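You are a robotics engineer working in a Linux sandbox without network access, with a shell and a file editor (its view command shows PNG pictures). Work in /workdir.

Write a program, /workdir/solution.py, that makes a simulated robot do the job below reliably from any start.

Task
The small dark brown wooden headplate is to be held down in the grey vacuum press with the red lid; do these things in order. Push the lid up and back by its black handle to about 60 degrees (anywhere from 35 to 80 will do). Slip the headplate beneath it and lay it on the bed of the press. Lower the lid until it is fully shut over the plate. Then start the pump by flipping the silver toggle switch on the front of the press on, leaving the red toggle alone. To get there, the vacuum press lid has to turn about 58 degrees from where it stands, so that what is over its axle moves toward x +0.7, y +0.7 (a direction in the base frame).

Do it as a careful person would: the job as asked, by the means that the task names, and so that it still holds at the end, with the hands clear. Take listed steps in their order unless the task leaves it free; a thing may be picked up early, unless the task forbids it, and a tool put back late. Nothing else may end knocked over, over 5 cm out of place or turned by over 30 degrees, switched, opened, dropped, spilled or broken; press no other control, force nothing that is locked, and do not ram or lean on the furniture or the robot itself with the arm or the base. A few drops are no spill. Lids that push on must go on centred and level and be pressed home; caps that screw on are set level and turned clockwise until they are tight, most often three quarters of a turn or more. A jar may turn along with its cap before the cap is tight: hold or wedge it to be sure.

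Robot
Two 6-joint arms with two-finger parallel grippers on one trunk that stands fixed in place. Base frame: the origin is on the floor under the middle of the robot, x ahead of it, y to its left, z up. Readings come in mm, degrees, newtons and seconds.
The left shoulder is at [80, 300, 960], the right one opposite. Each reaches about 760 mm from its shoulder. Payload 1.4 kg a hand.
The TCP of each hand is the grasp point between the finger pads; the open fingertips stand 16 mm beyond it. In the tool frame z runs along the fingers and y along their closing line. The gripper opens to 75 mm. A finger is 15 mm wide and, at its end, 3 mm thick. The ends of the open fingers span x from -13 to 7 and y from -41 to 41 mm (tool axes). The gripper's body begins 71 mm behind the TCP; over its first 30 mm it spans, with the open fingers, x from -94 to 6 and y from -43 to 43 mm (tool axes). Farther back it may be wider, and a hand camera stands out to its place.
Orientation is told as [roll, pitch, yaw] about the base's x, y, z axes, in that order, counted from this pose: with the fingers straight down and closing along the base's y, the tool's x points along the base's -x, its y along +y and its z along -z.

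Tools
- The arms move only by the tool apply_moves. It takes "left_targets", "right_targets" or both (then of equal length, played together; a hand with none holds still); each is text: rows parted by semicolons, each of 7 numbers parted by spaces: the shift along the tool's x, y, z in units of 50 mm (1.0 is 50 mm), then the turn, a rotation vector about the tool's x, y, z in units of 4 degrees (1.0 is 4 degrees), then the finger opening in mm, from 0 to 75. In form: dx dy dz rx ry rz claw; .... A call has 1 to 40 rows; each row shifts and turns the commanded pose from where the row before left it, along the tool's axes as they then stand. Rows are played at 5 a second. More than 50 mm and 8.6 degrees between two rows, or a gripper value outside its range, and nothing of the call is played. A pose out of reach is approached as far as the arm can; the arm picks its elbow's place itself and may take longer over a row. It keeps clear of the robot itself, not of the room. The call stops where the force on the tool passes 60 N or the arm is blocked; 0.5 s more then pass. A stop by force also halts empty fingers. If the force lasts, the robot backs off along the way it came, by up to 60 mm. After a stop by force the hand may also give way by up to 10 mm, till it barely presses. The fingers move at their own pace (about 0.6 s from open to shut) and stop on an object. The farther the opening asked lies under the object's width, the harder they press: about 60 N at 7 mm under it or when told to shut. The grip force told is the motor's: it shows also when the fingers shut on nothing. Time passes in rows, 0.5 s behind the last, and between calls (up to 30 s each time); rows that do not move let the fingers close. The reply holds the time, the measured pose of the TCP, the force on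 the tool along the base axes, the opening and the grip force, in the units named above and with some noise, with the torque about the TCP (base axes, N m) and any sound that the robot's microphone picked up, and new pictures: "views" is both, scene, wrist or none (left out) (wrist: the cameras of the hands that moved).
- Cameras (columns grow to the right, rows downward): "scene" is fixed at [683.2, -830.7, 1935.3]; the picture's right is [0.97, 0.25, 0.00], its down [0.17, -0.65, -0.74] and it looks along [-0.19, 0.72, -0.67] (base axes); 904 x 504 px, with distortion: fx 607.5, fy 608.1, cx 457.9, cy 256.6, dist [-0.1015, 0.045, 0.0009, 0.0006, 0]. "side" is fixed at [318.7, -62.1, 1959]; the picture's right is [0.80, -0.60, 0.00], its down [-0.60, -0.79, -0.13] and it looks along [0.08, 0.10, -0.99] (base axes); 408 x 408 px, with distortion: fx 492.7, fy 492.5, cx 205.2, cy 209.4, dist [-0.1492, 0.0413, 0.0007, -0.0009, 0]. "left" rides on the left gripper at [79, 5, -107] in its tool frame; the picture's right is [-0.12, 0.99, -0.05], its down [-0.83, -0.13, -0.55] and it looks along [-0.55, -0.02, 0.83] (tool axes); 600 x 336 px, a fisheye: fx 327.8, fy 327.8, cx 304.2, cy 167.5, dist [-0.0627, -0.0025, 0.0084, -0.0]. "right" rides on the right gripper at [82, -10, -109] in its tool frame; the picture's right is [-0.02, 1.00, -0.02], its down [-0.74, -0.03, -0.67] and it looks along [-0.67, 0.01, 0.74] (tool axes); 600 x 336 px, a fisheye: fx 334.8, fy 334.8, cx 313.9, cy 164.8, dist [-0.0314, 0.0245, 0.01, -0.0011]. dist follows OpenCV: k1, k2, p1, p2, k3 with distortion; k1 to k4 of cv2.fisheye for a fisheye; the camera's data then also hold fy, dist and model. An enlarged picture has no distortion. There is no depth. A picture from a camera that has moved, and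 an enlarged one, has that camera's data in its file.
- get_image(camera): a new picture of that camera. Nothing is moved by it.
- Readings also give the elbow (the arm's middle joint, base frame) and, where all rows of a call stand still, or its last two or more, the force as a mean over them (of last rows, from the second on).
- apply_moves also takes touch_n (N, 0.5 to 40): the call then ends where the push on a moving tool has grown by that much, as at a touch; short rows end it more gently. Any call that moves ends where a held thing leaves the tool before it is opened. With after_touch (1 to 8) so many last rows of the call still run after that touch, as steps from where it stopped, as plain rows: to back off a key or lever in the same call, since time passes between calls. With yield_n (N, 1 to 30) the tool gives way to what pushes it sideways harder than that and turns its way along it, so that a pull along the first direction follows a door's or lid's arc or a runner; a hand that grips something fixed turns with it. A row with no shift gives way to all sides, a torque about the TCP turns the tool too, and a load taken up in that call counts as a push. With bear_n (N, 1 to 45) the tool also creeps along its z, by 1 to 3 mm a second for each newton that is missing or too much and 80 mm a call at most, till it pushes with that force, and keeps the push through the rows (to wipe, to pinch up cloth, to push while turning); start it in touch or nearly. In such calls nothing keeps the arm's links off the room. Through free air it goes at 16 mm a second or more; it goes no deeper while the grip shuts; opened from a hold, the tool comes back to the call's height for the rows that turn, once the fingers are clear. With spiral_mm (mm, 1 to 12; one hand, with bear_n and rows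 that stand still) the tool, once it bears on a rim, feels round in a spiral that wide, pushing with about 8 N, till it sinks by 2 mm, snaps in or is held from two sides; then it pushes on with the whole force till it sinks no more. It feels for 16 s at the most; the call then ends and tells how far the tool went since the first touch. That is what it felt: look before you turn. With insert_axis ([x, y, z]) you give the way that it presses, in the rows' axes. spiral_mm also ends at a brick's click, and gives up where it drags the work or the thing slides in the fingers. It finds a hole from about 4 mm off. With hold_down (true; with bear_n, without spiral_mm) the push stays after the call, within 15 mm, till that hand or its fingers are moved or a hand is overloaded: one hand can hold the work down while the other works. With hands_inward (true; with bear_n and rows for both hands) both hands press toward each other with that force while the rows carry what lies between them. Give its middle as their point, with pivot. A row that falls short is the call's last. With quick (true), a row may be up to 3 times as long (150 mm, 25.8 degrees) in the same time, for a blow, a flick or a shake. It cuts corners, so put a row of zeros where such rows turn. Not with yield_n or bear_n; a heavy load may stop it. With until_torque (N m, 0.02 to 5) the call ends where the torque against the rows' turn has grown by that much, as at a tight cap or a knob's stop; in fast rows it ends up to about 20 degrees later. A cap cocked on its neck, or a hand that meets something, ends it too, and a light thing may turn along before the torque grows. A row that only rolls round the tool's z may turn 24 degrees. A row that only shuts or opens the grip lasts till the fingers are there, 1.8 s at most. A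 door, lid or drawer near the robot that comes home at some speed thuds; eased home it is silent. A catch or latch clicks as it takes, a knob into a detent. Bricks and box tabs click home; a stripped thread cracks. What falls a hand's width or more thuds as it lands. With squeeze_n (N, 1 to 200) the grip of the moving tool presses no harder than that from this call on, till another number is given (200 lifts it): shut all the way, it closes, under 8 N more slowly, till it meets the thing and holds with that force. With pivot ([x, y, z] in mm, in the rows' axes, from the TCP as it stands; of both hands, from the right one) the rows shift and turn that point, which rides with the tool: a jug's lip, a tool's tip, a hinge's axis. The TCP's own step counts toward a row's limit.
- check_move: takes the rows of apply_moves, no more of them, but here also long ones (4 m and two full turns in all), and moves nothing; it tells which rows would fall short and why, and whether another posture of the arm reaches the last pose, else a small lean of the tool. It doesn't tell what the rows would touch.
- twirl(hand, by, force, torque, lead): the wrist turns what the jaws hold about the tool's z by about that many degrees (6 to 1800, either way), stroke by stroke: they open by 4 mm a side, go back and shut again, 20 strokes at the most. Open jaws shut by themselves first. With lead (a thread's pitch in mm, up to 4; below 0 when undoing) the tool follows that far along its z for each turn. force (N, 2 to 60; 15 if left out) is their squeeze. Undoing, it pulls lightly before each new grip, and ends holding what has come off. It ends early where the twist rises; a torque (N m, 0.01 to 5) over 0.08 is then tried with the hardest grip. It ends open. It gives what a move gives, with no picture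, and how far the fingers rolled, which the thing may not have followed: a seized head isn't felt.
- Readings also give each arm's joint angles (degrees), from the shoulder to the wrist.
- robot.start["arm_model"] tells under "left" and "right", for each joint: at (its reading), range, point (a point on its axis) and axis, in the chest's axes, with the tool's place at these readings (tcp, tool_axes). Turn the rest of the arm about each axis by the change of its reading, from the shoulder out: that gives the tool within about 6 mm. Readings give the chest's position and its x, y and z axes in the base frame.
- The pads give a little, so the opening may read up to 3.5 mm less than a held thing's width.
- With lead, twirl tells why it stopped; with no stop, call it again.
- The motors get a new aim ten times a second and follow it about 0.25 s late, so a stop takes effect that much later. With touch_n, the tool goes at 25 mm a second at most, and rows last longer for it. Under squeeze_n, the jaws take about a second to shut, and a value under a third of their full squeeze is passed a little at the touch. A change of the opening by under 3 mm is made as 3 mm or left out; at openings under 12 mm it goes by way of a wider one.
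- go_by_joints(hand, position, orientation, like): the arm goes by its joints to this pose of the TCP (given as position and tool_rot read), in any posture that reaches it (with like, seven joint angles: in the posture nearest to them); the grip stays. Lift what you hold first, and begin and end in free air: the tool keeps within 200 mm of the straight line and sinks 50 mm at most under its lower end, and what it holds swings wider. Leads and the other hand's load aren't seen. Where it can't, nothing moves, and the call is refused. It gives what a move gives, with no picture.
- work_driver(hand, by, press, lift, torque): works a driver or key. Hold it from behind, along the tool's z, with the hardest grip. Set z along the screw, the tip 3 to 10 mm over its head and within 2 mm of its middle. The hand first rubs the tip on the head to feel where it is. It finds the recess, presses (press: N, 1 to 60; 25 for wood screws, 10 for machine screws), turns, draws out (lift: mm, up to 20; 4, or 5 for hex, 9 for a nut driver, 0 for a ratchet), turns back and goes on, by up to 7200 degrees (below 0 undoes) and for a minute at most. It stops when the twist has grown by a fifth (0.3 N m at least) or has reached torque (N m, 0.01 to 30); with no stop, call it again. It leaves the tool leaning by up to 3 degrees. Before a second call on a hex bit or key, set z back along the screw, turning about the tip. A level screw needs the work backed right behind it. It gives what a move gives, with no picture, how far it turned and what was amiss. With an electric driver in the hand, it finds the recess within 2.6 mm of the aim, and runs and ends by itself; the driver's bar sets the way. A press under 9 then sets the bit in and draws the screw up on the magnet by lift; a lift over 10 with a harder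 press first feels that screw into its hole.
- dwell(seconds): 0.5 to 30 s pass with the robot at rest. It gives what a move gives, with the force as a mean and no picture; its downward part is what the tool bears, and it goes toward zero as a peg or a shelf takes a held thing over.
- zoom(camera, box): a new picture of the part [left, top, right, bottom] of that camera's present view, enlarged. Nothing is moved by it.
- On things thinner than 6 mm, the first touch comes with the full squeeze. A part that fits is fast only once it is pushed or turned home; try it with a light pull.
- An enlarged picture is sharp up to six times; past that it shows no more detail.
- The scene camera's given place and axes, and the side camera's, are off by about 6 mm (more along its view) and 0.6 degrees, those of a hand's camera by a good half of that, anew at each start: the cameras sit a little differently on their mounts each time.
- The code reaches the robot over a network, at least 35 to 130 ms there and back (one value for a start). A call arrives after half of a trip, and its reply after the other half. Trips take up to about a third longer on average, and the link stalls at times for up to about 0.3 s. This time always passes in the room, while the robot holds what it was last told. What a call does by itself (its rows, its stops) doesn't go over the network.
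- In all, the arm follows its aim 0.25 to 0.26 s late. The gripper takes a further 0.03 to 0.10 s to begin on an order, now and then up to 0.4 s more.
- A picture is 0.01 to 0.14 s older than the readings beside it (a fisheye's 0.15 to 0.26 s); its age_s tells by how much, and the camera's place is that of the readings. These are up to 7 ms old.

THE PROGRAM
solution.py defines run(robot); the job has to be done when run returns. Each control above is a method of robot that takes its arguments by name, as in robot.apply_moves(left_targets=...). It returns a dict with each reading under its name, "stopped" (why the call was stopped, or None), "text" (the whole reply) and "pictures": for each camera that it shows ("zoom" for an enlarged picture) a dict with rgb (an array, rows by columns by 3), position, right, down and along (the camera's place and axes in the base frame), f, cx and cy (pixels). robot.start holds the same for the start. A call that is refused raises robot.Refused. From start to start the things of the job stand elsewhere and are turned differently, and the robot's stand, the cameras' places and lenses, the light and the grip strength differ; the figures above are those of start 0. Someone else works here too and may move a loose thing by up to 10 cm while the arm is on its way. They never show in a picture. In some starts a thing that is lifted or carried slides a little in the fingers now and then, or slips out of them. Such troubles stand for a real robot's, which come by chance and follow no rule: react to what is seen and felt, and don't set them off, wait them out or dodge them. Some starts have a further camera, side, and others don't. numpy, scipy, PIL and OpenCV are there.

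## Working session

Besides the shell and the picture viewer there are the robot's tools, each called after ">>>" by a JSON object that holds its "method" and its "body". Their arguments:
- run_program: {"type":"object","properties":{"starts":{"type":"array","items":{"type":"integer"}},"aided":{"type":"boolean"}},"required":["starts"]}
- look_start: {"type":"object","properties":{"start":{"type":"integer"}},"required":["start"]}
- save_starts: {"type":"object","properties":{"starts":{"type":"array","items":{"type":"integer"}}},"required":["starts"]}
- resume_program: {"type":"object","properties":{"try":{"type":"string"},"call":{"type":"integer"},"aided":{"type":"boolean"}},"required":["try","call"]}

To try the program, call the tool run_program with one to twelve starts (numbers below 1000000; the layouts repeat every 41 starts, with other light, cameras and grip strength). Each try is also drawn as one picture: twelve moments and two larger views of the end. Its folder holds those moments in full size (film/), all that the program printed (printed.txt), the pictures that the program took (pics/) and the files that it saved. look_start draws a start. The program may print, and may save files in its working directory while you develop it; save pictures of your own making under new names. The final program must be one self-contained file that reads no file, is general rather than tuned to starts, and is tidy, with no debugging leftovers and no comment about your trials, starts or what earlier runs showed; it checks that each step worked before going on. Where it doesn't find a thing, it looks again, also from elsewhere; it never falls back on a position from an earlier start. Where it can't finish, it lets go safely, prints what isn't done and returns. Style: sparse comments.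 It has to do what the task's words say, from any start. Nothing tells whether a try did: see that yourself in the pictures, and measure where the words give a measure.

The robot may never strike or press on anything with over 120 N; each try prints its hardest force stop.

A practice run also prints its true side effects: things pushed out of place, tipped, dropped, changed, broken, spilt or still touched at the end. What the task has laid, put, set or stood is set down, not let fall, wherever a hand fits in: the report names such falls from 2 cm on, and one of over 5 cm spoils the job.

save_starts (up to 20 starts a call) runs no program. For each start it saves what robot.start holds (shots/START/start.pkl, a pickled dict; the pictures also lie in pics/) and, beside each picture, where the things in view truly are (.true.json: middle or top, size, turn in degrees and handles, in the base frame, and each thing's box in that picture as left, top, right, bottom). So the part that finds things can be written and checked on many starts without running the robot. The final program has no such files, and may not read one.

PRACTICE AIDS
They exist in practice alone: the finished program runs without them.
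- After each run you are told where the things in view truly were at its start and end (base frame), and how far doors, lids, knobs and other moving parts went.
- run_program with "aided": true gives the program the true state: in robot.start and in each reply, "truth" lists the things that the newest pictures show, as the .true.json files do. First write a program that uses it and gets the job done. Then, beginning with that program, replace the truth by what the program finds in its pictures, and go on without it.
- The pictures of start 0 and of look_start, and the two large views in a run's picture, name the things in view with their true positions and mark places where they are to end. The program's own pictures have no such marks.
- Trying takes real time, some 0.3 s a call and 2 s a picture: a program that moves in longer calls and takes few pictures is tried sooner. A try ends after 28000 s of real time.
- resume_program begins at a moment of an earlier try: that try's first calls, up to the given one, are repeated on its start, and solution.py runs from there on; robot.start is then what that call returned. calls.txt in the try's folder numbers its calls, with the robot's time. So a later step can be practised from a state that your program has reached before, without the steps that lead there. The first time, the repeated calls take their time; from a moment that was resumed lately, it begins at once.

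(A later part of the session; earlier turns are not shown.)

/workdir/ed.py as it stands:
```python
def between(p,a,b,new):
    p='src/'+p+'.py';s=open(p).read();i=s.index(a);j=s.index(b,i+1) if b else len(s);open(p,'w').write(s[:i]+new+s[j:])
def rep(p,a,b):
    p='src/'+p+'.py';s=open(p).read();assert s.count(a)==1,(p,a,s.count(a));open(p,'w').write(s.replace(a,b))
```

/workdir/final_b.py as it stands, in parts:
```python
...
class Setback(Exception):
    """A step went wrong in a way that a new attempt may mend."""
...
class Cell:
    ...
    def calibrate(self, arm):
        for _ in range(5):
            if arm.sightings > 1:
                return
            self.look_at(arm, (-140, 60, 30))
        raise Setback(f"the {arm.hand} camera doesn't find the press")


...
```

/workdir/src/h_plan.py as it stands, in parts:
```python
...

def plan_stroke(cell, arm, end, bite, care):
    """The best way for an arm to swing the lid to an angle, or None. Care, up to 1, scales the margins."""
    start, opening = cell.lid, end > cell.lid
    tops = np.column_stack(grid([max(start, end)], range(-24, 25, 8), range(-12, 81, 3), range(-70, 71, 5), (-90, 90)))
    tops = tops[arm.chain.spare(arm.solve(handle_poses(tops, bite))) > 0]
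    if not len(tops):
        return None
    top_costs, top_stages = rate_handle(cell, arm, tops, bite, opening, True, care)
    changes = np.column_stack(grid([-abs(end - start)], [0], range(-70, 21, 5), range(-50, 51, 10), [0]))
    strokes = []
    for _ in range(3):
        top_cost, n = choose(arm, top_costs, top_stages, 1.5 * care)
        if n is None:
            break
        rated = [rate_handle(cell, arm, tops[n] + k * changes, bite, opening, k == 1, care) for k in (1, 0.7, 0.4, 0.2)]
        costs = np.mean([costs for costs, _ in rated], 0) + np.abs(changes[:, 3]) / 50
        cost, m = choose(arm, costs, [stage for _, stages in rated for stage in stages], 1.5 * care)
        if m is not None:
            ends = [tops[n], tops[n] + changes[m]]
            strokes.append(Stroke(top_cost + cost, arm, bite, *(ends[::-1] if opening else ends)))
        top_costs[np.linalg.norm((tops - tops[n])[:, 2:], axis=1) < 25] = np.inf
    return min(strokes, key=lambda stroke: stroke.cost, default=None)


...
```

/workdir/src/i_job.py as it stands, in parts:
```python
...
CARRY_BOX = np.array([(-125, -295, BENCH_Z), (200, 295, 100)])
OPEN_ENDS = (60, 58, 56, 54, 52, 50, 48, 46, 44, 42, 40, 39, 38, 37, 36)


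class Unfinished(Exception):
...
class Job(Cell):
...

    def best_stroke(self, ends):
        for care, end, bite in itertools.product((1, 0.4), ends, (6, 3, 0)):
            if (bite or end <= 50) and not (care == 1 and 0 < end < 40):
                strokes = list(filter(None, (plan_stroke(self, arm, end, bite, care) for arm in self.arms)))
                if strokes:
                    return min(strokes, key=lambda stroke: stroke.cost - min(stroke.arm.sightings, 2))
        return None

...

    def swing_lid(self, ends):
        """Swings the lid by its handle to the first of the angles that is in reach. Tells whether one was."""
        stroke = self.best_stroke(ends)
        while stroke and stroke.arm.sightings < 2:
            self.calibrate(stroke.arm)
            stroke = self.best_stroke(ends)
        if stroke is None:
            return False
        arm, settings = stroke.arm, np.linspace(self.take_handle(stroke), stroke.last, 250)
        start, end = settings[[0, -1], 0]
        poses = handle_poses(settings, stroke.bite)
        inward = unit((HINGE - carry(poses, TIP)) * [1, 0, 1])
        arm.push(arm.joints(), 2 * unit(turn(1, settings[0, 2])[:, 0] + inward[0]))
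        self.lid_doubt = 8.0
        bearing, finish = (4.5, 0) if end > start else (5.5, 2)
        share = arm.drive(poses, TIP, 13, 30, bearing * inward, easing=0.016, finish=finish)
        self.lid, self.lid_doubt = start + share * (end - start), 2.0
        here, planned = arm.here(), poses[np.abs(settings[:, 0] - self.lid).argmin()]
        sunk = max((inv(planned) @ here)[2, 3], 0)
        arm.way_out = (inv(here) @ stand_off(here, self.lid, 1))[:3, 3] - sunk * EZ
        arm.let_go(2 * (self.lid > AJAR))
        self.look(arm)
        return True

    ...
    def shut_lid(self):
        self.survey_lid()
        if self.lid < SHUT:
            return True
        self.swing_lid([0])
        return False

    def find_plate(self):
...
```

```bash
cd /workdir && cp -r src src_v6 && python - <<'E'
from ed import *
rep('src/h_plan.py','''def plan_stroke(cell, arm, end, bite, care):
    """The best way for an arm to swing the lid to an angle, or None. Care, up to 1, scales the margins."""
    start, opening = cell.lid, end > cell.lid
''','''def plan_stroke(cell, arm, start, end, bite, care):
    """The best way for an arm to swing the lid between two angles, or None. Care, up to 1, scales the margins."""
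    opening = end > start
''')
rep('src/i_job.py','''OPEN_ENDS = (60, 58, 56, 54, 52, 50, 48, 46, 44, 42, 40, 39, 38, 37, 36)
''','''OPEN_ENDS = (60, 58, 56, 54, 52, 50, 48, 46, 44, 42, 40, 39, 38, 37, 36)
RESERVE = 1.3  # degrees that the lid may end past its aim and still be in reach
''')
rep('src/i_job.py','''    def best_stroke(self, ends):
        for care, end, bite in itertools.product((1, 0.4), ends, (6, 3, 0)):
            if (bite or end <= 50) and not (care == 1 and 0 < end < 40):
                strokes = list(filter(None, (plan_stroke(self, arm, end, bite, care) for arm in self.arms)))
                if strokes:
''','''    def best_stroke(self, start, ends):
        for care, end, bite in itertools.product((1, 0.4), ends, (6, 3, 0)):
            if (bite or end <= 50) and not (care == 1 and 0 < end < 40):
                strokes = list(filter(None, (plan_stroke(self, arm, start, end, bite, care) for arm in self.arms)))
                if strokes and (end <= 38 or self.best_stroke(end + RESERVE, [0])):
''')
rep('src/i_job.py','''    def swing_lid(self, ends):
        """Swings the lid by its handle to the first of the angles that is in reach. Tells whether one was."""
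        stroke = self.best_stroke(ends)
        while stroke and stroke.arm.sightings < 2:
            self.calibrate(stroke.arm)
            stroke = self.best_stroke(ends)
''','''    def swing_lid(self, ends, stretch=0):
        """Swings the lid by its handle to the first of the angles that is in reach. Tells whether one was.
        With stretch, the stroke is planned for a lid that many degrees lower, and the arm reaches on from there."""
        stroke = self.best_stroke(self.lid - stretch, ends)
        while stroke and stroke.arm.sightings < 2:
            self.calibrate(stroke.arm)
            stroke = self.best_stroke(self.lid - stretch, ends)
''')
rep('src/i_job.py','''        self.swing_lid([0])
        return False
''','''        if not any(self.swing_lid([0], stretch) for stretch in np.arange(0, min(4, self.lid), 0.5)):
            raise Setback("the lid's handle is out of reach")
        return False
''')
E
printf 'RESERVE = -5\n' > src/z_nores.py && ./mk "z_dbg z_nores" && python -c "import solution" && git status 2>/dev/null | head -1; rm -f dbg.txt lag.txt
```

```text
Traceback (most recent call last):
  File "<stdin>", line 2, in <module>
  File "/workdir/ed.py", line 4, in rep
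    p='src/'+p+'.py';s=open(p).read();assert s.count(a)==1,(p,a,s.count(a));open(p,'w').write(s.replace(a,b))
                       ~~~~^^^
FileNotFoundError: [Errno 2] No such file or directory: 'src/src/h_plan.py.py'
```

>>> {"method": "run_program", "body": {"starts": [209,250,254], "aided": true}}

```text
start 209: the program ran to its end; ended at 329 s after 192 calls; force stops 0; side effects: none; picture: runs/044_start209/film.png
truly, at the start (base frame, mm): vacuum press lid middle [768.0, 1.0, 1001.0], turned to -0.0 degrees (shut 0.0, open 95.0); walnut headplate middle [668.0, 274.0, 863.0], turned -62.0 degrees; vacuum press bed top [770.0, 2.0, 970.0], turned -51.0 degrees; vacuum press pump switch middle [573.0, 10.0, 901.0], turned to -0.0 degrees (shut 0.0, open 50.0); vacuum press vent valve middle [624.0, -52.0, 901.0], turned to -0.0 degrees (shut 0.0, open 50.0)
truly, at the end (base frame, mm): vacuum press lid middle [793.0, 21.0, 1081.0], turned to 39.9 degrees (shut 0.0, open 95.0); walnut headplate middle [740.0, 17.0, 977.0], turned 28.0 degrees; vacuum press bed top [770.0, 2.0, 970.0], turned -51.0 degrees; vacuum press pump switch middle [573.0, 10.0, 901.0], turned to -0.0 degrees (shut 0.0, open 50.0)
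truly, parts that move: vacuum press lid turns from 0 (shut) to 95 (open) degrees: -0 at the start, -0 to 39.9 on the way, 39.9 at the end; vacuum press pump switch turns from 0 (shut) to 50 (open) degrees: -0 at the start, -0 to -0 on the way, -0 at the end; vacuum press vent valve turns from 0 (shut) to 50 (open) degrees: -0 at the start, -0 to -0 on the way, -0 at the end; vacuum press diaphragm slides from 0 (shut) to 20 (open) mm: -0 at the start, -0 to -0 on the way, -0 at the end
Not done: the lid is not shut.

start 250: the program ran to its end; ended at 481 s after 256 calls; force stops 0; side effects: none; picture: runs/044_start250/film.png
truly, at the start (base frame, mm): vacuum press lid middle [768.0, 1.0, 1001.0], turned to -0.0 degrees (shut 0.0, open 95.0); walnut headplate middle [668.0, 274.0, 863.0], turned -62.0 degrees; vacuum press bed top [770.0, 2.0, 970.0], turned -51.0 degrees; vacuum press pump switch middle [573.0, 10.0, 901.0], turned to -0.0 degrees (shut 0.0, open 50.0); vacuum press vent valve middle [624.0, -52.0, 901.0], turned to -0.0 degrees (shut 0.0, open 50.0)
truly, at the end (base frame, mm): vacuum press lid middle [768.0, 1.0, 1001.0], turned to 0.0 degrees (shut 0.0, open 95.0); walnut headplate middle [727.0, 34.0, 977.0], turned 29.0 degrees; vacuum press bed top [770.0, 2.0, 970.0], turned -51.0 degrees; vacuum press pump switch middle [573.0, 10.0, 915.0], turned to 50.0 degrees (shut 0.0, open 50.0)
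truly, parts that move: vacuum press lid turns from 0 (shut) to 95 (open) degrees: -0 at the start, -0 to 40.4 on the way, 0 at the end; vacuum press pump switch turns from 0 (shut) to 50 (open) degrees: -0 at the start, -0 to 50 on the way, 50 at the end; vacuum press vent valve turns from 0 (shut) to 50 (open) degrees: -0 at the start, -0 to -0 on the way, -0 at the end; vacuum press diaphragm slides from 0 (shut) to 20 (open) mm: -0 at the start, -0 to -0 on the way, -0 at the end
Done: the headplate is in the shut press and the pump is on.

start 254: the program ran to its end; ended at 548 s after 312 calls; force stops 0; side effects: none; picture: runs/044_start254/film.png
truly, at the start (base frame, mm): vacuum press lid middle [808.0, 291.0, 1004.0], turned to -0.0 degrees (shut 0.0, open 95.0); walnut headplate middle [690.0, 562.0, 866.0], turned 115.0 degrees; vacuum press bed top [809.0, 293.0, 973.0], turned -44.0 degrees; vacuum press pump switch middle [613.0, 277.0, 904.0], turned to -0.0 degrees (shut 0.0, open 50.0); vacuum press vent valve middle [670.0, 221.0, 904.0], turned to -0.0 degrees (shut 0.0, open 50.0); vacuum press diaphragm middle [809.0, 293.0, 998.0], slid to -0.0 (shut 0.0, open 20.0)
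truly, at the end (base frame, mm): vacuum press lid middle [808.0, 291.0, 1004.0], turned to 0.0 degrees (shut 0.0, open 95.0); walnut headplate middle [750.0, 337.0, 980.0], turned -143.0 degrees; vacuum press bed top [809.0, 293.0, 973.0], turned -44.0 degrees; vacuum press pump switch middle [613.0, 277.0, 918.0], turned to 50.0 degrees (shut 0.0, open 50.0)
truly, parts that move: vacuum press lid turns from 0 (shut) to 95 (open) degrees: -0 at the start, -0 to 39.4 on the way, 0 at the end; vacuum press pump switch turns from 0 (shut) to 50 (open) degrees: -0 at the start, -0 to 50 on the way, 50 at the end; vacuum press vent valve turns from 0 (shut) to 50 (open) degrees: -0 at the start, -0 to -0 on the way, -0 at the end; vacuum press diaphragm slides from 0 (shut) to 20 (open) mm: -0 at the start, -0 to 8.5 on the way, 8.5 at the end
Trying again: the left hand slipped off.
Trying again: the lid has moved.
Done: the headplate is in the shut press and the pump is on.
```

```bash
cd /workdir && python - <<'E'
from ed import *
rep('h_plan','''def plan_stroke(cell, arm, end, bite, care):
    """The best way for an arm to swing the lid to an angle, or None. Care, up to 1, scales the margins."""
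    start, opening = cell.lid, end > cell.lid
''','''def plan_stroke(cell, arm, start, end, bite, care):
    """The best way for an arm to swing the lid between two angles, or None. Care, up to 1, scales the margins."""
    opening = end > start
''')
rep('i_job','''OPEN_ENDS = (60, 58, 56, 54, 52, 50, 48, 46, 44, 42, 40, 39, 38, 37, 36)
''','''OPEN_ENDS = (60, 58, 56, 54, 52, 50, 48, 46, 44, 42, 40, 39, 38, 37, 36)
RESERVE = 1.3  # degrees that the lid may end past its aim and still be in reach
''')
rep('i_job','''    def best_stroke(self, ends):
        for care, end, bite in itertools.product((1, 0.4), ends, (6, 3, 0)):
            if (bite or end <= 50) and not (care == 1 and 0 < end < 40):
                strokes = list(filter(None, (plan_stroke(self, arm, end, bite, care) for arm in self.arms)))
                if strokes:
''','''    def best_stroke(self, start, ends):
        for care, end, bite in itertools.product((1, 0.4), ends, (6, 3, 0)):
            if (bite or end <= 50) and not (care == 1 and 0 < end < 40):
                strokes = list(filter(None, (plan_stroke(self, arm, start, end, bite, care) for arm in self.arms)))
                if strokes and (end <= 38 or self.best_stroke(end + RESERVE, [0])):
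''')
rep('i_job','''    def swing_lid(self, ends):
        """Swings the lid by its handle to the first of the angles that is in reach. Tells whether one was."""
        stroke = self.best_stroke(ends)
        while stroke and stroke.arm.sightings < 2:
            self.calibrate(stroke.arm)
            stroke = self.best_stroke(ends)
''','''    def swing_lid(self, ends, stretch=0):
        """Swings the lid by its handle to the first of the angles that is in reach. Tells whether one was.
        With stretch, the stroke is planned for a lid that many degrees lower, and the arm reaches on from there."""
        stroke = self.best_stroke(self.lid - stretch, ends)
        while stroke and stroke.arm.sightings < 2:
            self.calibrate(stroke.arm)
            stroke = self.best_stroke(self.lid - stretch, ends)
''')
rep('i_job','''        self.swing_lid([0])
        return False
''','''        if not any(self.swing_lid([0], stretch) for stretch in np.arange(0, min(4, self.lid), 0.5)):
            raise Setback("the lid's handle is out of reach")
        return False
''')
E
./mk "z_dbg z_nores" && grep -c "stretch" solution.py; grep -n "stroke\|_LID\|BACK_OFF" runs/044_start254/dbg.txt runs/044_start250/dbg.txt| cut -c1-190
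```

```text
5
runs/044_start254/dbg.txt:6:  6   8.2 OPEN_LID cpu 4  [lid -0.0 sw -0 pl [ 110.2  272.5 -107. ] 69]
runs/044_start254/dbg.txt:11:  8   8.2  stroke left [ -0.  16.  -8. -10.  90.] [ 40.  16.  12. -50.  90.] 14.6
runs/044_start254/dbg.txt:21: 15  24.4  stroke left [ -0.  16.  -3. -20.  90.] [ 40.  16.  12. -50.  90.] 14.4
runs/044_start254/dbg.txt:65: 61  97.5 OPEN_LID cpu 10  [lid 39.4 sw -0 pl [ 110.2  272.5 -107. ] 69]
runs/044_start254/dbg.txt:70: 63  97.5  stroke None
runs/044_start254/dbg.txt:288:229 415.7 SHUT_LID cpu 64  [lid 39.4 sw -0 pl [-9.3 72.6  7. ] 171]
runs/044_start254/dbg.txt:293:231 415.7  stroke left [ 39.4  16.   12.  -50.   90. ] [  0.  16.  -3. -20.  90.] 13.7
runs/044_start254/dbg.txt:321:265 480.6 BACK_OFF cpu 66  [lid 25.5 sw -0 pl [-9.3 72.6  7. ] 171]
runs/044_start254/dbg.txt:324:267 483.2 SHUT_LID cpu 66  [lid 9.6 sw -0 pl [-9.3 72.6  7. ] 171]
runs/044_start254/dbg.txt:329:269 483.2  stroke left [  9.9   0.    9.   -5.  -90. ] [  0.   0.   4.  -5. -90.] 1.9
runs/044_start254/dbg.txt:336:277 497.0 BACK_OFF cpu 68  [lid -0.0 sw -0 pl [-9.3 72.6  7. ] 171]
runs/044_start254/dbg.txt:337:277 497.0 SHUT_LID cpu 68  [lid -0.0 sw -0 pl [-9.3 72.6  7. ] 171]
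runs/044_start254/dbg.txt:373:310 537.0 BACK_OFF cpu 71  [lid 0.0 sw 50 pl [-9.3 72.6  7. ] 171]
runs/044_start250/dbg.txt:6:  6   8.4 OPEN_LID cpu 5  [lid -0.0 sw -0 pl [  91.9  275.3 -107. ] -101]
runs/044_start250/dbg.txt:11:  8   8.4  stroke right [ -0.   8. -17. -15.  90.] [ 39.   8.   3. -25.  90.] 10.3
runs/044_start250/dbg.txt:21: 15  26.5  stroke right [ -0.1  16.  -12.  -20.   90. ] [ 40.  16.   3. -20.  90.] 10.7
runs/044_start250/dbg.txt:64: 56 102.2 OPEN_LID cpu 12  [lid 40.2 sw -0 pl [  91.9  275.3 -107. ] -101]
runs/044_start250/dbg.txt:69: 58 102.2  stroke None
runs/044_start250/dbg.txt:204:157 308.6 SHUT_LID cpu 53  [lid 40.2 sw -0 pl [-13.   51.6   7. ] -10]
runs/044_start250/dbg.txt:209:159 308.6  stroke right [ 40.2  24.    3.    5.  -90. ] [  0.  24.  18.  15. -90.] 16.2
runs/044_start250/dbg.txt:260:215 396.1 SHUT_LID cpu 56  [lid -0.0 sw -0 pl [-13.   51.6   7. ] -10]
runs/044_start250/dbg.txt:312:254 466.5 BACK_OFF cpu 62  [lid 0.0 sw 50 pl [-13.   51.6   7. ] -10]
```

```bash
cd /workdir && ./lg 044 254 231 42 | sed 's/sw -0 pl.*//'; echo; ./lg 044 254 36 28 | sed 's/sw -0 pl.*//'
```

```text
231 415.7 look scene lid 39.4/0.4 [lid 39.4 
231 415.7 stroke left [39.4 16. 12. -50. 90.] [0. 16. -3. -20. 90.] 13.7
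232 421.0 grip (5.5,) 6.1
234 431.4 travel left [-62.1 56.1 235.5] [-5. 41. 42. 14. -1. 81.] [lid 39.4 
238 434.8 settle [-61.7 53.8 236.2] miss [-0.7 1.1 -0.6 -0.3 -0. -0.1]
240 435.9 look left lid 39.4/0.4 ('jump', ([1.6, 1.3, -1.9]), ([0.4, 0.7, 0.1, -4.8, -1.3, -7.6])) [lid 39.4 
242 438.0 settle [-54.2 44.6 216.6] miss [3. -0.8 0.3 0.1 0.5 -0.5]
244 439.0 look left lid 39.6/0.4 ('jump', ([-1.2, 0.5, 0.9]), ([0.4, 0.6, 0.2, -4.5, -1.2, -7.5])) [lid 39.4 
246 441.2 settle [-46.9 36.6 206.8] miss [0.5 -0.5 1.1 -0.1 0.1 -0.1]
247 442.4 line [-41.6 30.1 205.7] miss [-1.4 1.2 -3.4 -0.1 -0. 0.3] [lid 39.4 
248 443.3 grip (5.5,) 6.1
249 444.1 push [1.7 0. -1.] at [-40.9 33.2 205.2] off [3.5 1.4 -2.5] F [-1.8 0.9 1.9] 6.0 [lid 39.4 
250 447.1 push [3.7 0. -4.1] at [-40. 32.6 200.1] off [3.7 1.9 -3.5] F [-7.4 6.2 2.6] 6.4 [lid 39.4 
251 450.1 push [3.8 0. -4.] at [-40. 32.4 199.9] off [5.9 1.9 1.7] F [-2.4 -1. 6.5] 6.4 [lid 39.4 
252 452.8 push [3.3 0. -4.4] at [-46.5 32.3 187.4] off [-4. 1.7 -11.9] F [-5.9 0.8 6.7] 3.4 [lid 37.3 
254 463.0 push [4.5 -0. -3.3] at [-51.4 32.4 184.5] off [-0. 2.4 -1.8] F [-5. 0.6 7.6] 3.4 [lid 35.7 
255 465.7 push [4.8 -0. -2.9] at [-54.3 32.2 182.5] off [1.2 2.6 1.8] F [-0.4 -3.9 9.6] 3.2 [lid 34.8 
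256 467.5 push [4.8 -0. -2.8] at [-56.1 31.8 180.3] off [2.4 2.4 2.9] F [-4.6 -1.4 9.2] 3.5 [lid 34.2 
257 468.7 push [4.7 -0. -3.] at [-57. 31.6 179.4] off [2.5 2.3 3.5] F [-4.6 0.7 8.4] 3.5 [lid 33.9 
258 470.1 push [4.4 -0. -3.3] at [-57.8 31.9 179.2] off [0.5 2.5 1.9] F [-10.6 8.4 2.2] 3.6 [lid 33.7 
259 471.2 push [4. 0. -3.7] at [-58. 31.6 178.2] off [0.9 2.2 1.3] F [-4.3 1.7 7.9] 4.0 [lid 33.6 
260 472.4 push [4. 0. -3.8] at [-57.9 31.4 177.8] off [1.7 2.1 1.9] F [-4.8 1.6 6.8] 4.0 [lid 33.5 
261 473.6 push [3.6 0. -4.2] at [-59.1 31.1 176.8] off [0.2 1.8 1.2] F [-2.9 -1.3 8.4] 4.2 [lid 33.2 
262 475.1 push [3.7 0. -4.2] at [-61.5 30.9 174.1] off [-0.5 1.8 0.3] F [-0.9 -4.1 9.3] 4.3 [lid 32.3 
263 477.3 push [3.9 0. -4.] at [-63.9 31. 170.2] off [1.7 2.2 1.8] F [-4.7 2. 6.5] 4.5 [lid 31.1 
264 478.8 push [4. -0. -3.8] at [-68.5 30.9 162.7] off [1. 2.5 -0.1] F [-7.6 3.9 3.9] 4.8 [lid 28.9 
265 480.6 push [4.3 0. -3.4] at [-74.1 30.9 151.4] off [2.1 3.2 -0.7] F [-4.5 -1.7 6.8] 5.2 [lid 25.5 
265 480.6 BACK_OFF cpu 66 [lid 25.5 
266 481.8 push [0. 0. 0.] at [-75.6 29.3 153.] off [-1.5 -1.7 1.5] F [-9.6 14.1 0.5] 5.7 [lid 25.5 
267 483.2 out [-96. 37.7 161.1] [lid 9.6 
267 483.2 SHUT_LID cpu 66 [lid 9.6 
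268 483.2 look side lid 9.9/0.4 [lid 4.5 
269 483.2 look scene lid 9.9/0.4 [lid -0.0 
269 483.2 stroke left [9.9 0. 9. -5. -90.] [0. 0. 4. -5. -90.] 1.9
270 491.7 travel left [-134.5 4.5 118.3] [-19. 46. 60. 1. -59. -106.] [lid -0.0 
271 492.8 grip (14.5,) 14.0
275 496.0 settle [-133.6 5.1 112.7] miss [1. -0.5 -1.5 0.3 0.3 -0.1]
277 497.0 look left lid 0.0/0.4 ('jump', ([0.5, -0.5, -0.8]), ([0.3, 0.5, 0.2, -4.6, -1.2, -7.7])) [lid -0.0 
277 497.0 BACK_OFF cpu 68 [lid -0.0 
277 497.0 SHUT_LID cpu 68 [lid -0.0 
278 497.0 look side lid -0.1/0.4 [lid -0.0 
279 497.0 look scene lid -0.0/0.4 [lid -0.0 

 36 55.1 push [5. 0. 2.5] at [-120. 22.1 67.4] off [-0.2 -0.2 -1.8] F [-6.9 1.3 -1.6] 5.7 [lid -0.0 
 37 56.5 push [5.1 0. 3.4] at [-119.6 22.4 67.9] off [0. 0. -2.] F [-4.1 -4.6 -3.9] 5.9 [lid 0.0 
 38 57.8 push [5.3 0. 4.4] at [-119.7 22.5 68.3] off [-0.2 0.2 -1.6] F [-7.4 1.4 -2.7] 5.9 [lid 0.0 
 39 59.2 push [5.5 -0. 5.5] at [-119.6 22.4 69.2] off [-0.3 0.1 -1.3] F [-1.4 -9.4 -4.2] 5.9 [lid 0.0 
 40 60.2 push [5.5 0. 5.5] at [-119.6 22.4 69.] off [-0.5 -0. -2.8] F [-6.7 -0.6 -5.8] 6.0 [lid 0.0 
 41 61.5 push [5.7 0. 6.7] at [-119.3 22.5 71.] off [-0.1 0. -0.2] F [-6.1 -0.9 -5.7] 6.0 [lid 0.4 
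 42 63.1 push [5.9 -0. 6.5] at [-117.8 22.8 77.7] off [0.5 0.1 2.] F [-7.6 2.2 -6.8] 6.0 [lid 2.2 
 43 65.1 push [6. 0. 5.9] at [-113.7 23.7 94.1] off [2.3 0.4 8.2] F [-0. -12.6 -4.4] 6.0 [lid 6.4 
 44 67.9 push [6.1 0. 4.5] at [-109.9 24.4 104.3] off [1.7 0.2 3.3] F [-5.4 -6.4 -3.3] 5.9 [lid 9.1 
 45 69.8 push [6.2 0. 3.7] at [-107.3 24.7 111.3] off [-0. -0.2 -0.7] F [-5.3 -5.3 -2.3] 6.0 [lid 11.0 
 46 71.4 push [6.3 0. 3.2] at [-103.7 25.4 120.4] off [-1.7 -0.3 -3.6] F [-9.7 3.2 -3.5] 6.0 [lid 13.2 
 47 72.8 push [6.5 0. 3.] at [-97.7 26.5 133.7] off [0.1 0.3 0.8] F [-6.8 -1.8 -4.6] 6.0 [lid 16.8 
 48 74.5 push [6.5 0. 2.4] at [-90.4 27.3 146.4] off [1.3 0.4 1.9] F [-8.7 2.2 -2.6] 6.0 [lid 20.4 
 49 76.5 push [6.4 -0. 1.6] at [-83.3 28. 157.5] off [1. 0.3 1.3] F [-6.7 -1. -0.7] 6.0 [lid 23.6 
 50 78.5 push [6.3 0. 1.] at [-75.2 29.2 168.5] off [1.1 0.8 1.1] F [-4.3 -4.5 1.1] 6.0 [lid 26.8 
 51 80.6 push [6.1 -0. 0.3] at [-69.1 30.3 176.6] off [-1.1 1.3 -1.] F [-12.1 7. -2.1] 6.0 [lid 29.1 
 52 82.7 push [6. 0. -0.] at [-60.1 31.3 186.2] off [-0. 1.7 -0.3] F [-16. 9.5 -4.] 5.9 [lid 32.3 
 53 85.3 push [5.9 0. -0.5] at [-51.3 32.4 195.4] off [-0.6 2.2 -0.3] F [-11.5 5.9 -1.7] 5.9 [lid 35.3 
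 54 88.2 push [5.8 -0. -0.8] at [-44.9 33.1 200.6] off [-1.5 2.4 -1.8] F [-9.3 3.6 -0.4] 5.9 [lid 37.2 
 55 90.4 push [6. 0. -0.7] at [-41.6 33.3 203.4] off [-0.3 2.6 -0.6] F [-9.2 3.7 -0.6] 5.9 [lid 38.2 
 56 92.4 push [6. 0. -0.7] at [-40.9 33.6 203.9] off [-0.7 2.8 -0.7] F [-8.7 3.5 0.5] 5.9 [lid 38.4 
 57 93.8 push [6. 0. -0.7] at [-38. 33.9 206.] off [1.6 3.1 1.] F [-8.1 2. 0.8] 5.9 [lid 39.4 
 58 95.1 push [0. 0. 2.] at [-41. 31. 209.7] off [-3. -2.9 3.7] F [-6.9 7.8 -4.7] 5.9 [lid 39.4 
 59 96.5 out [-52.9 59.9 251.1] [lid 39.4 
 61 97.5 look left lid 39.4/0.4 ('jump', ([-1.2, -2.2, -1.5]), ([0.1, 0.3, 0.2, -4.5, -1.3, -7.3])) [lid 39.4 
 61 97.5 OPEN_LID cpu 10 [lid 39.4 
 62 97.5 look side lid 39.5/0.4 [lid 39.4 
 63 97.5 look scene lid 39.4/0.4 [lid 39.4 
```

>>> {"method": "run_program", "body": {"starts": [209], "aided": true}}

```text
start 209: the program ran to its end; ended at 499 s after 291 calls; force stops 0; side effects: none; picture: runs/045_start209/film.png
truly, at the start (base frame, mm): vacuum press lid middle [768.0, 1.0, 1001.0], turned to -0.0 degrees (shut 0.0, open 95.0); walnut headplate middle [668.0, 274.0, 863.0], turned -62.0 degrees; vacuum press bed top [770.0, 2.0, 970.0], turned -51.0 degrees; vacuum press pump switch middle [573.0, 10.0, 901.0], turned to -0.0 degrees (shut 0.0, open 50.0); vacuum press vent valve middle [624.0, -52.0, 901.0], turned to -0.0 degrees (shut 0.0, open 50.0)
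truly, at the end (base frame, mm): vacuum press lid middle [768.0, 1.0, 1001.0], turned to 0.0 degrees (shut 0.0, open 95.0); walnut headplate middle [738.0, 19.0, 977.0], turned 29.0 degrees; vacuum press bed top [770.0, 2.0, 970.0], turned -51.0 degrees; vacuum press pump switch middle [573.0, 10.0, 915.0], turned to 50.0 degrees (shut 0.0, open 50.0)
truly, parts that move: vacuum press lid turns from 0 (shut) to 95 (open) degrees: -0 at the start, -0 to 40.2 on the way, 0 at the end; vacuum press pump switch turns from 0 (shut) to 50 (open) degrees: -0 at the start, -0 to 50 on the way, 50 at the end; vacuum press vent valve turns from 0 (shut) to 50 (open) degrees: -0 at the start, -0 to -0 on the way, -0 at the end; vacuum press diaphragm slides from 0 (shut) to 20 (open) mm: -0 at the start, -0 to -0 on the way, -0 at the end
Done: the headplate is in the shut press and the pump is on.
```

```bash
cd /workdir && grep -n "stroke\|_LID\|BACK_OFF" runs/045_start209/dbg.txt | cut -c1-150; n=$(grep -m1 SHUT_LID runs/045_start209/dbg.txt | awk '{print $1}'); ./lg 045 209 $n 36 | sed 's/sw -0 pl.*//'
python - <<'E'
from ed import *
rep('i_job','40, 39, 38, 37, 36)','40, 39, 38.5, 38, 37, 36)')
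rep('i_job','RESERVE = 1.3 ','RESERVE = 1.7 ')
E
./mk z_dbg && grep -n "RESERVE" solution.py
```

```text
6:  6   8.7 OPEN_LID cpu 5  [lid -0.0 sw -0 pl [  91.9  275.3 -107. ] -101]
11:  8   8.7  stroke right [ 34.   8.   6.   0. -90.] [  0.   8.  11.   0. -90.] 8.1
12:  8   8.7  stroke right [ -0.   8. -17. -15.  90.] [ 39.   8.   3. -25.  90.] 10.4
22: 15  26.4  stroke right [ 35.   8.   6.   0. -90.] [  0.   8.  11.   0. -90.] 8.3
23: 15  26.4  stroke right [ -0.  16. -12. -20.  90.] [ 40.  16.   3. -20.  90.] 10.7
67: 56 101.7 OPEN_LID cpu 13  [lid 40.2 sw -0 pl [  91.9  275.3 -107. ] -101]
72: 58 101.7  stroke None
203:154 302.6 SHUT_LID cpu 54  [lid 40.2 sw -0 pl [-13.9  33.    7. ] -10]
208:156 302.6  stroke None
209:156 302.6  stroke right [ 40.2  24.    3.    5.  -90. ] [  0.  24.  18.  15. -90.] 16.1
287:254 425.3 SHUT_LID cpu 61  [lid -0.0 sw -0 pl [-13.9  33.    7. ] -10]
330:289 486.1 BACK_OFF cpu 65  [lid 0.0 sw 50 pl [-13.9  33.    7. ] -10]
154 302.6 look side lid 40.4/0.4 [lid 40.2 
154 302.6 plate True (([-14.1, 33. , 7.]), 169.9) [lid 40.2 
154 302.6 SHUT_LID cpu 54 [lid 40.2 
155 302.6 look side lid 40.4/0.4 [lid 40.2 
156 302.6 look scene lid 40.7/0.4 [lid 40.2 
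156 302.6 stroke None
156 302.6 stroke right [40.2 24. 3. 5. -90.] [0. 24. 18. 15. -90.] 16.1
157 308.2 grip (5.5,) 5.9
159 319.6 travel right [-70.7 22. 235.6] [21. 47. 38. 7. -23. -91.] [lid 40.2 
160 320.3 settle [-70. 20.4 234.1] miss [0.9 0.4 -0.2 -0.1 0. 0.4]
162 321.4 look right lid 40.1/0.4 ('jump', ([2.4, -0.7, -1.4]), ([-0.2, -0.1, -0.4, 1.1, -1. , -3.5])) [lid 40.2 
167 325.8 settle [-59.9 21.4 213.9] miss [0.1 -2.3 -1.1 0.3 0.2 0.1]
169 326.8 look right lid 40.1/0.4 ('jump', ([0.3, 0. , -0.3]), ([-0.3, -0.1, -0.4, 1.2, -1. , -3.4])) [lid 40.2 
179 335.2 settle [-49.4 22.4 204.4] miss [-0.9 0.6 -0.3 0.2 -0.1 -0.]
180 336.4 line [-41.1 23.1 204.] miss [-0.1 -5.6 -2.2 0.3 0.4 -0.1] [lid 39.9 
181 337.3 push [0. 0. 2.] at [-46.4 23.9 234.2] off [-3.4 0.9 24.5] F [7.8 -2.9 2.6] 5.9 [lid 39.9 
182 338.7 out [-74.4 22. 247.7] [lid 39.9 
184 340.4 settle [-71.8 20.4 232.6] miss [0.3 -0.2 0.3 -0.1 0.3 -0.2]
186 341.4 look right lid 39.9/0.4 ('jump', ([0.7, -0.6, -0.1]), ([-0.3, -0. , -0.4, 1.3, -0.9, -3.4])) [lid 39.9 
189 344.3 settle [-60.7 21.4 213.3] miss [-0.6 0.8 1. -0.1 -0.3 0.]
191 345.3 look right lid 40.0/0.4 ('jump', ([0.2, -0.6, -1.]), ([-0.3, -0. , -0.4, 1.4, -0.9, -3.3])) [lid 39.9 
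196 349.7 settle [-49.9 22.4 204.] miss [0.2 1.7 0.6 -0. 0. 0.1]
197 350.9 line [-41.6 23.1 203.6] miss [-1.3 -3.5 -0.8 0.4 -0.2 -0.] [lid 39.9 
198 352.0 push [0. 0. 2.] at [-43.1 24.8 216.8] off [-0.8 0.5 9.6] F [4.6 -2.9 1.] 5.9 [lid 40.0 
199 353.4 out [-70.6 22.2 241.5] [lid 40.0 
200 354.2 settle [-72.3 20.4 232.2] miss [-0.8 0.9 0.6 -0.1 -0.1 0.]
202 355.3 look right lid 40.1/0.4 ('jump', ([-0.3, 0.4, 0.2]), ([-0.3, -0. , -0.4, 1.3, -1.1, -3.2])) [lid 40.0 
205 358.3 settle [-60.1 21.4 213.8] miss [0.7 0.2 1.4 -0. 0.2 -0.1]
207 359.4 look right lid 40.0/0.4 ('jump', ([0.2, -1.1, -1.6]), ([-0.3, -0.1, -0.3, 1.3, -0.9, -3.3])) [lid 40.0 
210 362.8 settle [-49.8 22.4 204.1] miss [-0.2 -0.3 -0.7 0. -0.3 0.2]
211 364.2 line [-41.5 23.1 203.7] miss [1.7 2.8 -0.8 -0.6 0.2 0.2] [lid 40.0 
212 365.2 push [0. 0. 2.] at [-42.1 21.2 206.6] off [0.2 -0.1 5.6] F [-3.1 0.8 -0.1] 5.9 [lid 40.1 
213 366.6 out [-69.3 20. 232.8] [lid 40.1 
214 367.4 settle [-72.2 20.4 232.3] miss [0.6 2. -0.7 -0.1 0.2 0.3]
216 368.4 look right lid 40.2/0.4 ('jump', ([0.2, 0.5, -0.8]), ([-0.2, -0.1, -0.3, 1.3, -1. , -3.2])) [lid 40.1 
220 372.1 settle [-59.8 21.4 214.1] miss [2.2 1.3 1.2 -0.1 0.1 0.1]
1532:RESERVE = 1.7  # degrees that the lid may end past its aim and still be in reach
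1589:                if strokes and (end <= 38 or self.best_stroke(end + RESERVE, [0])):
```

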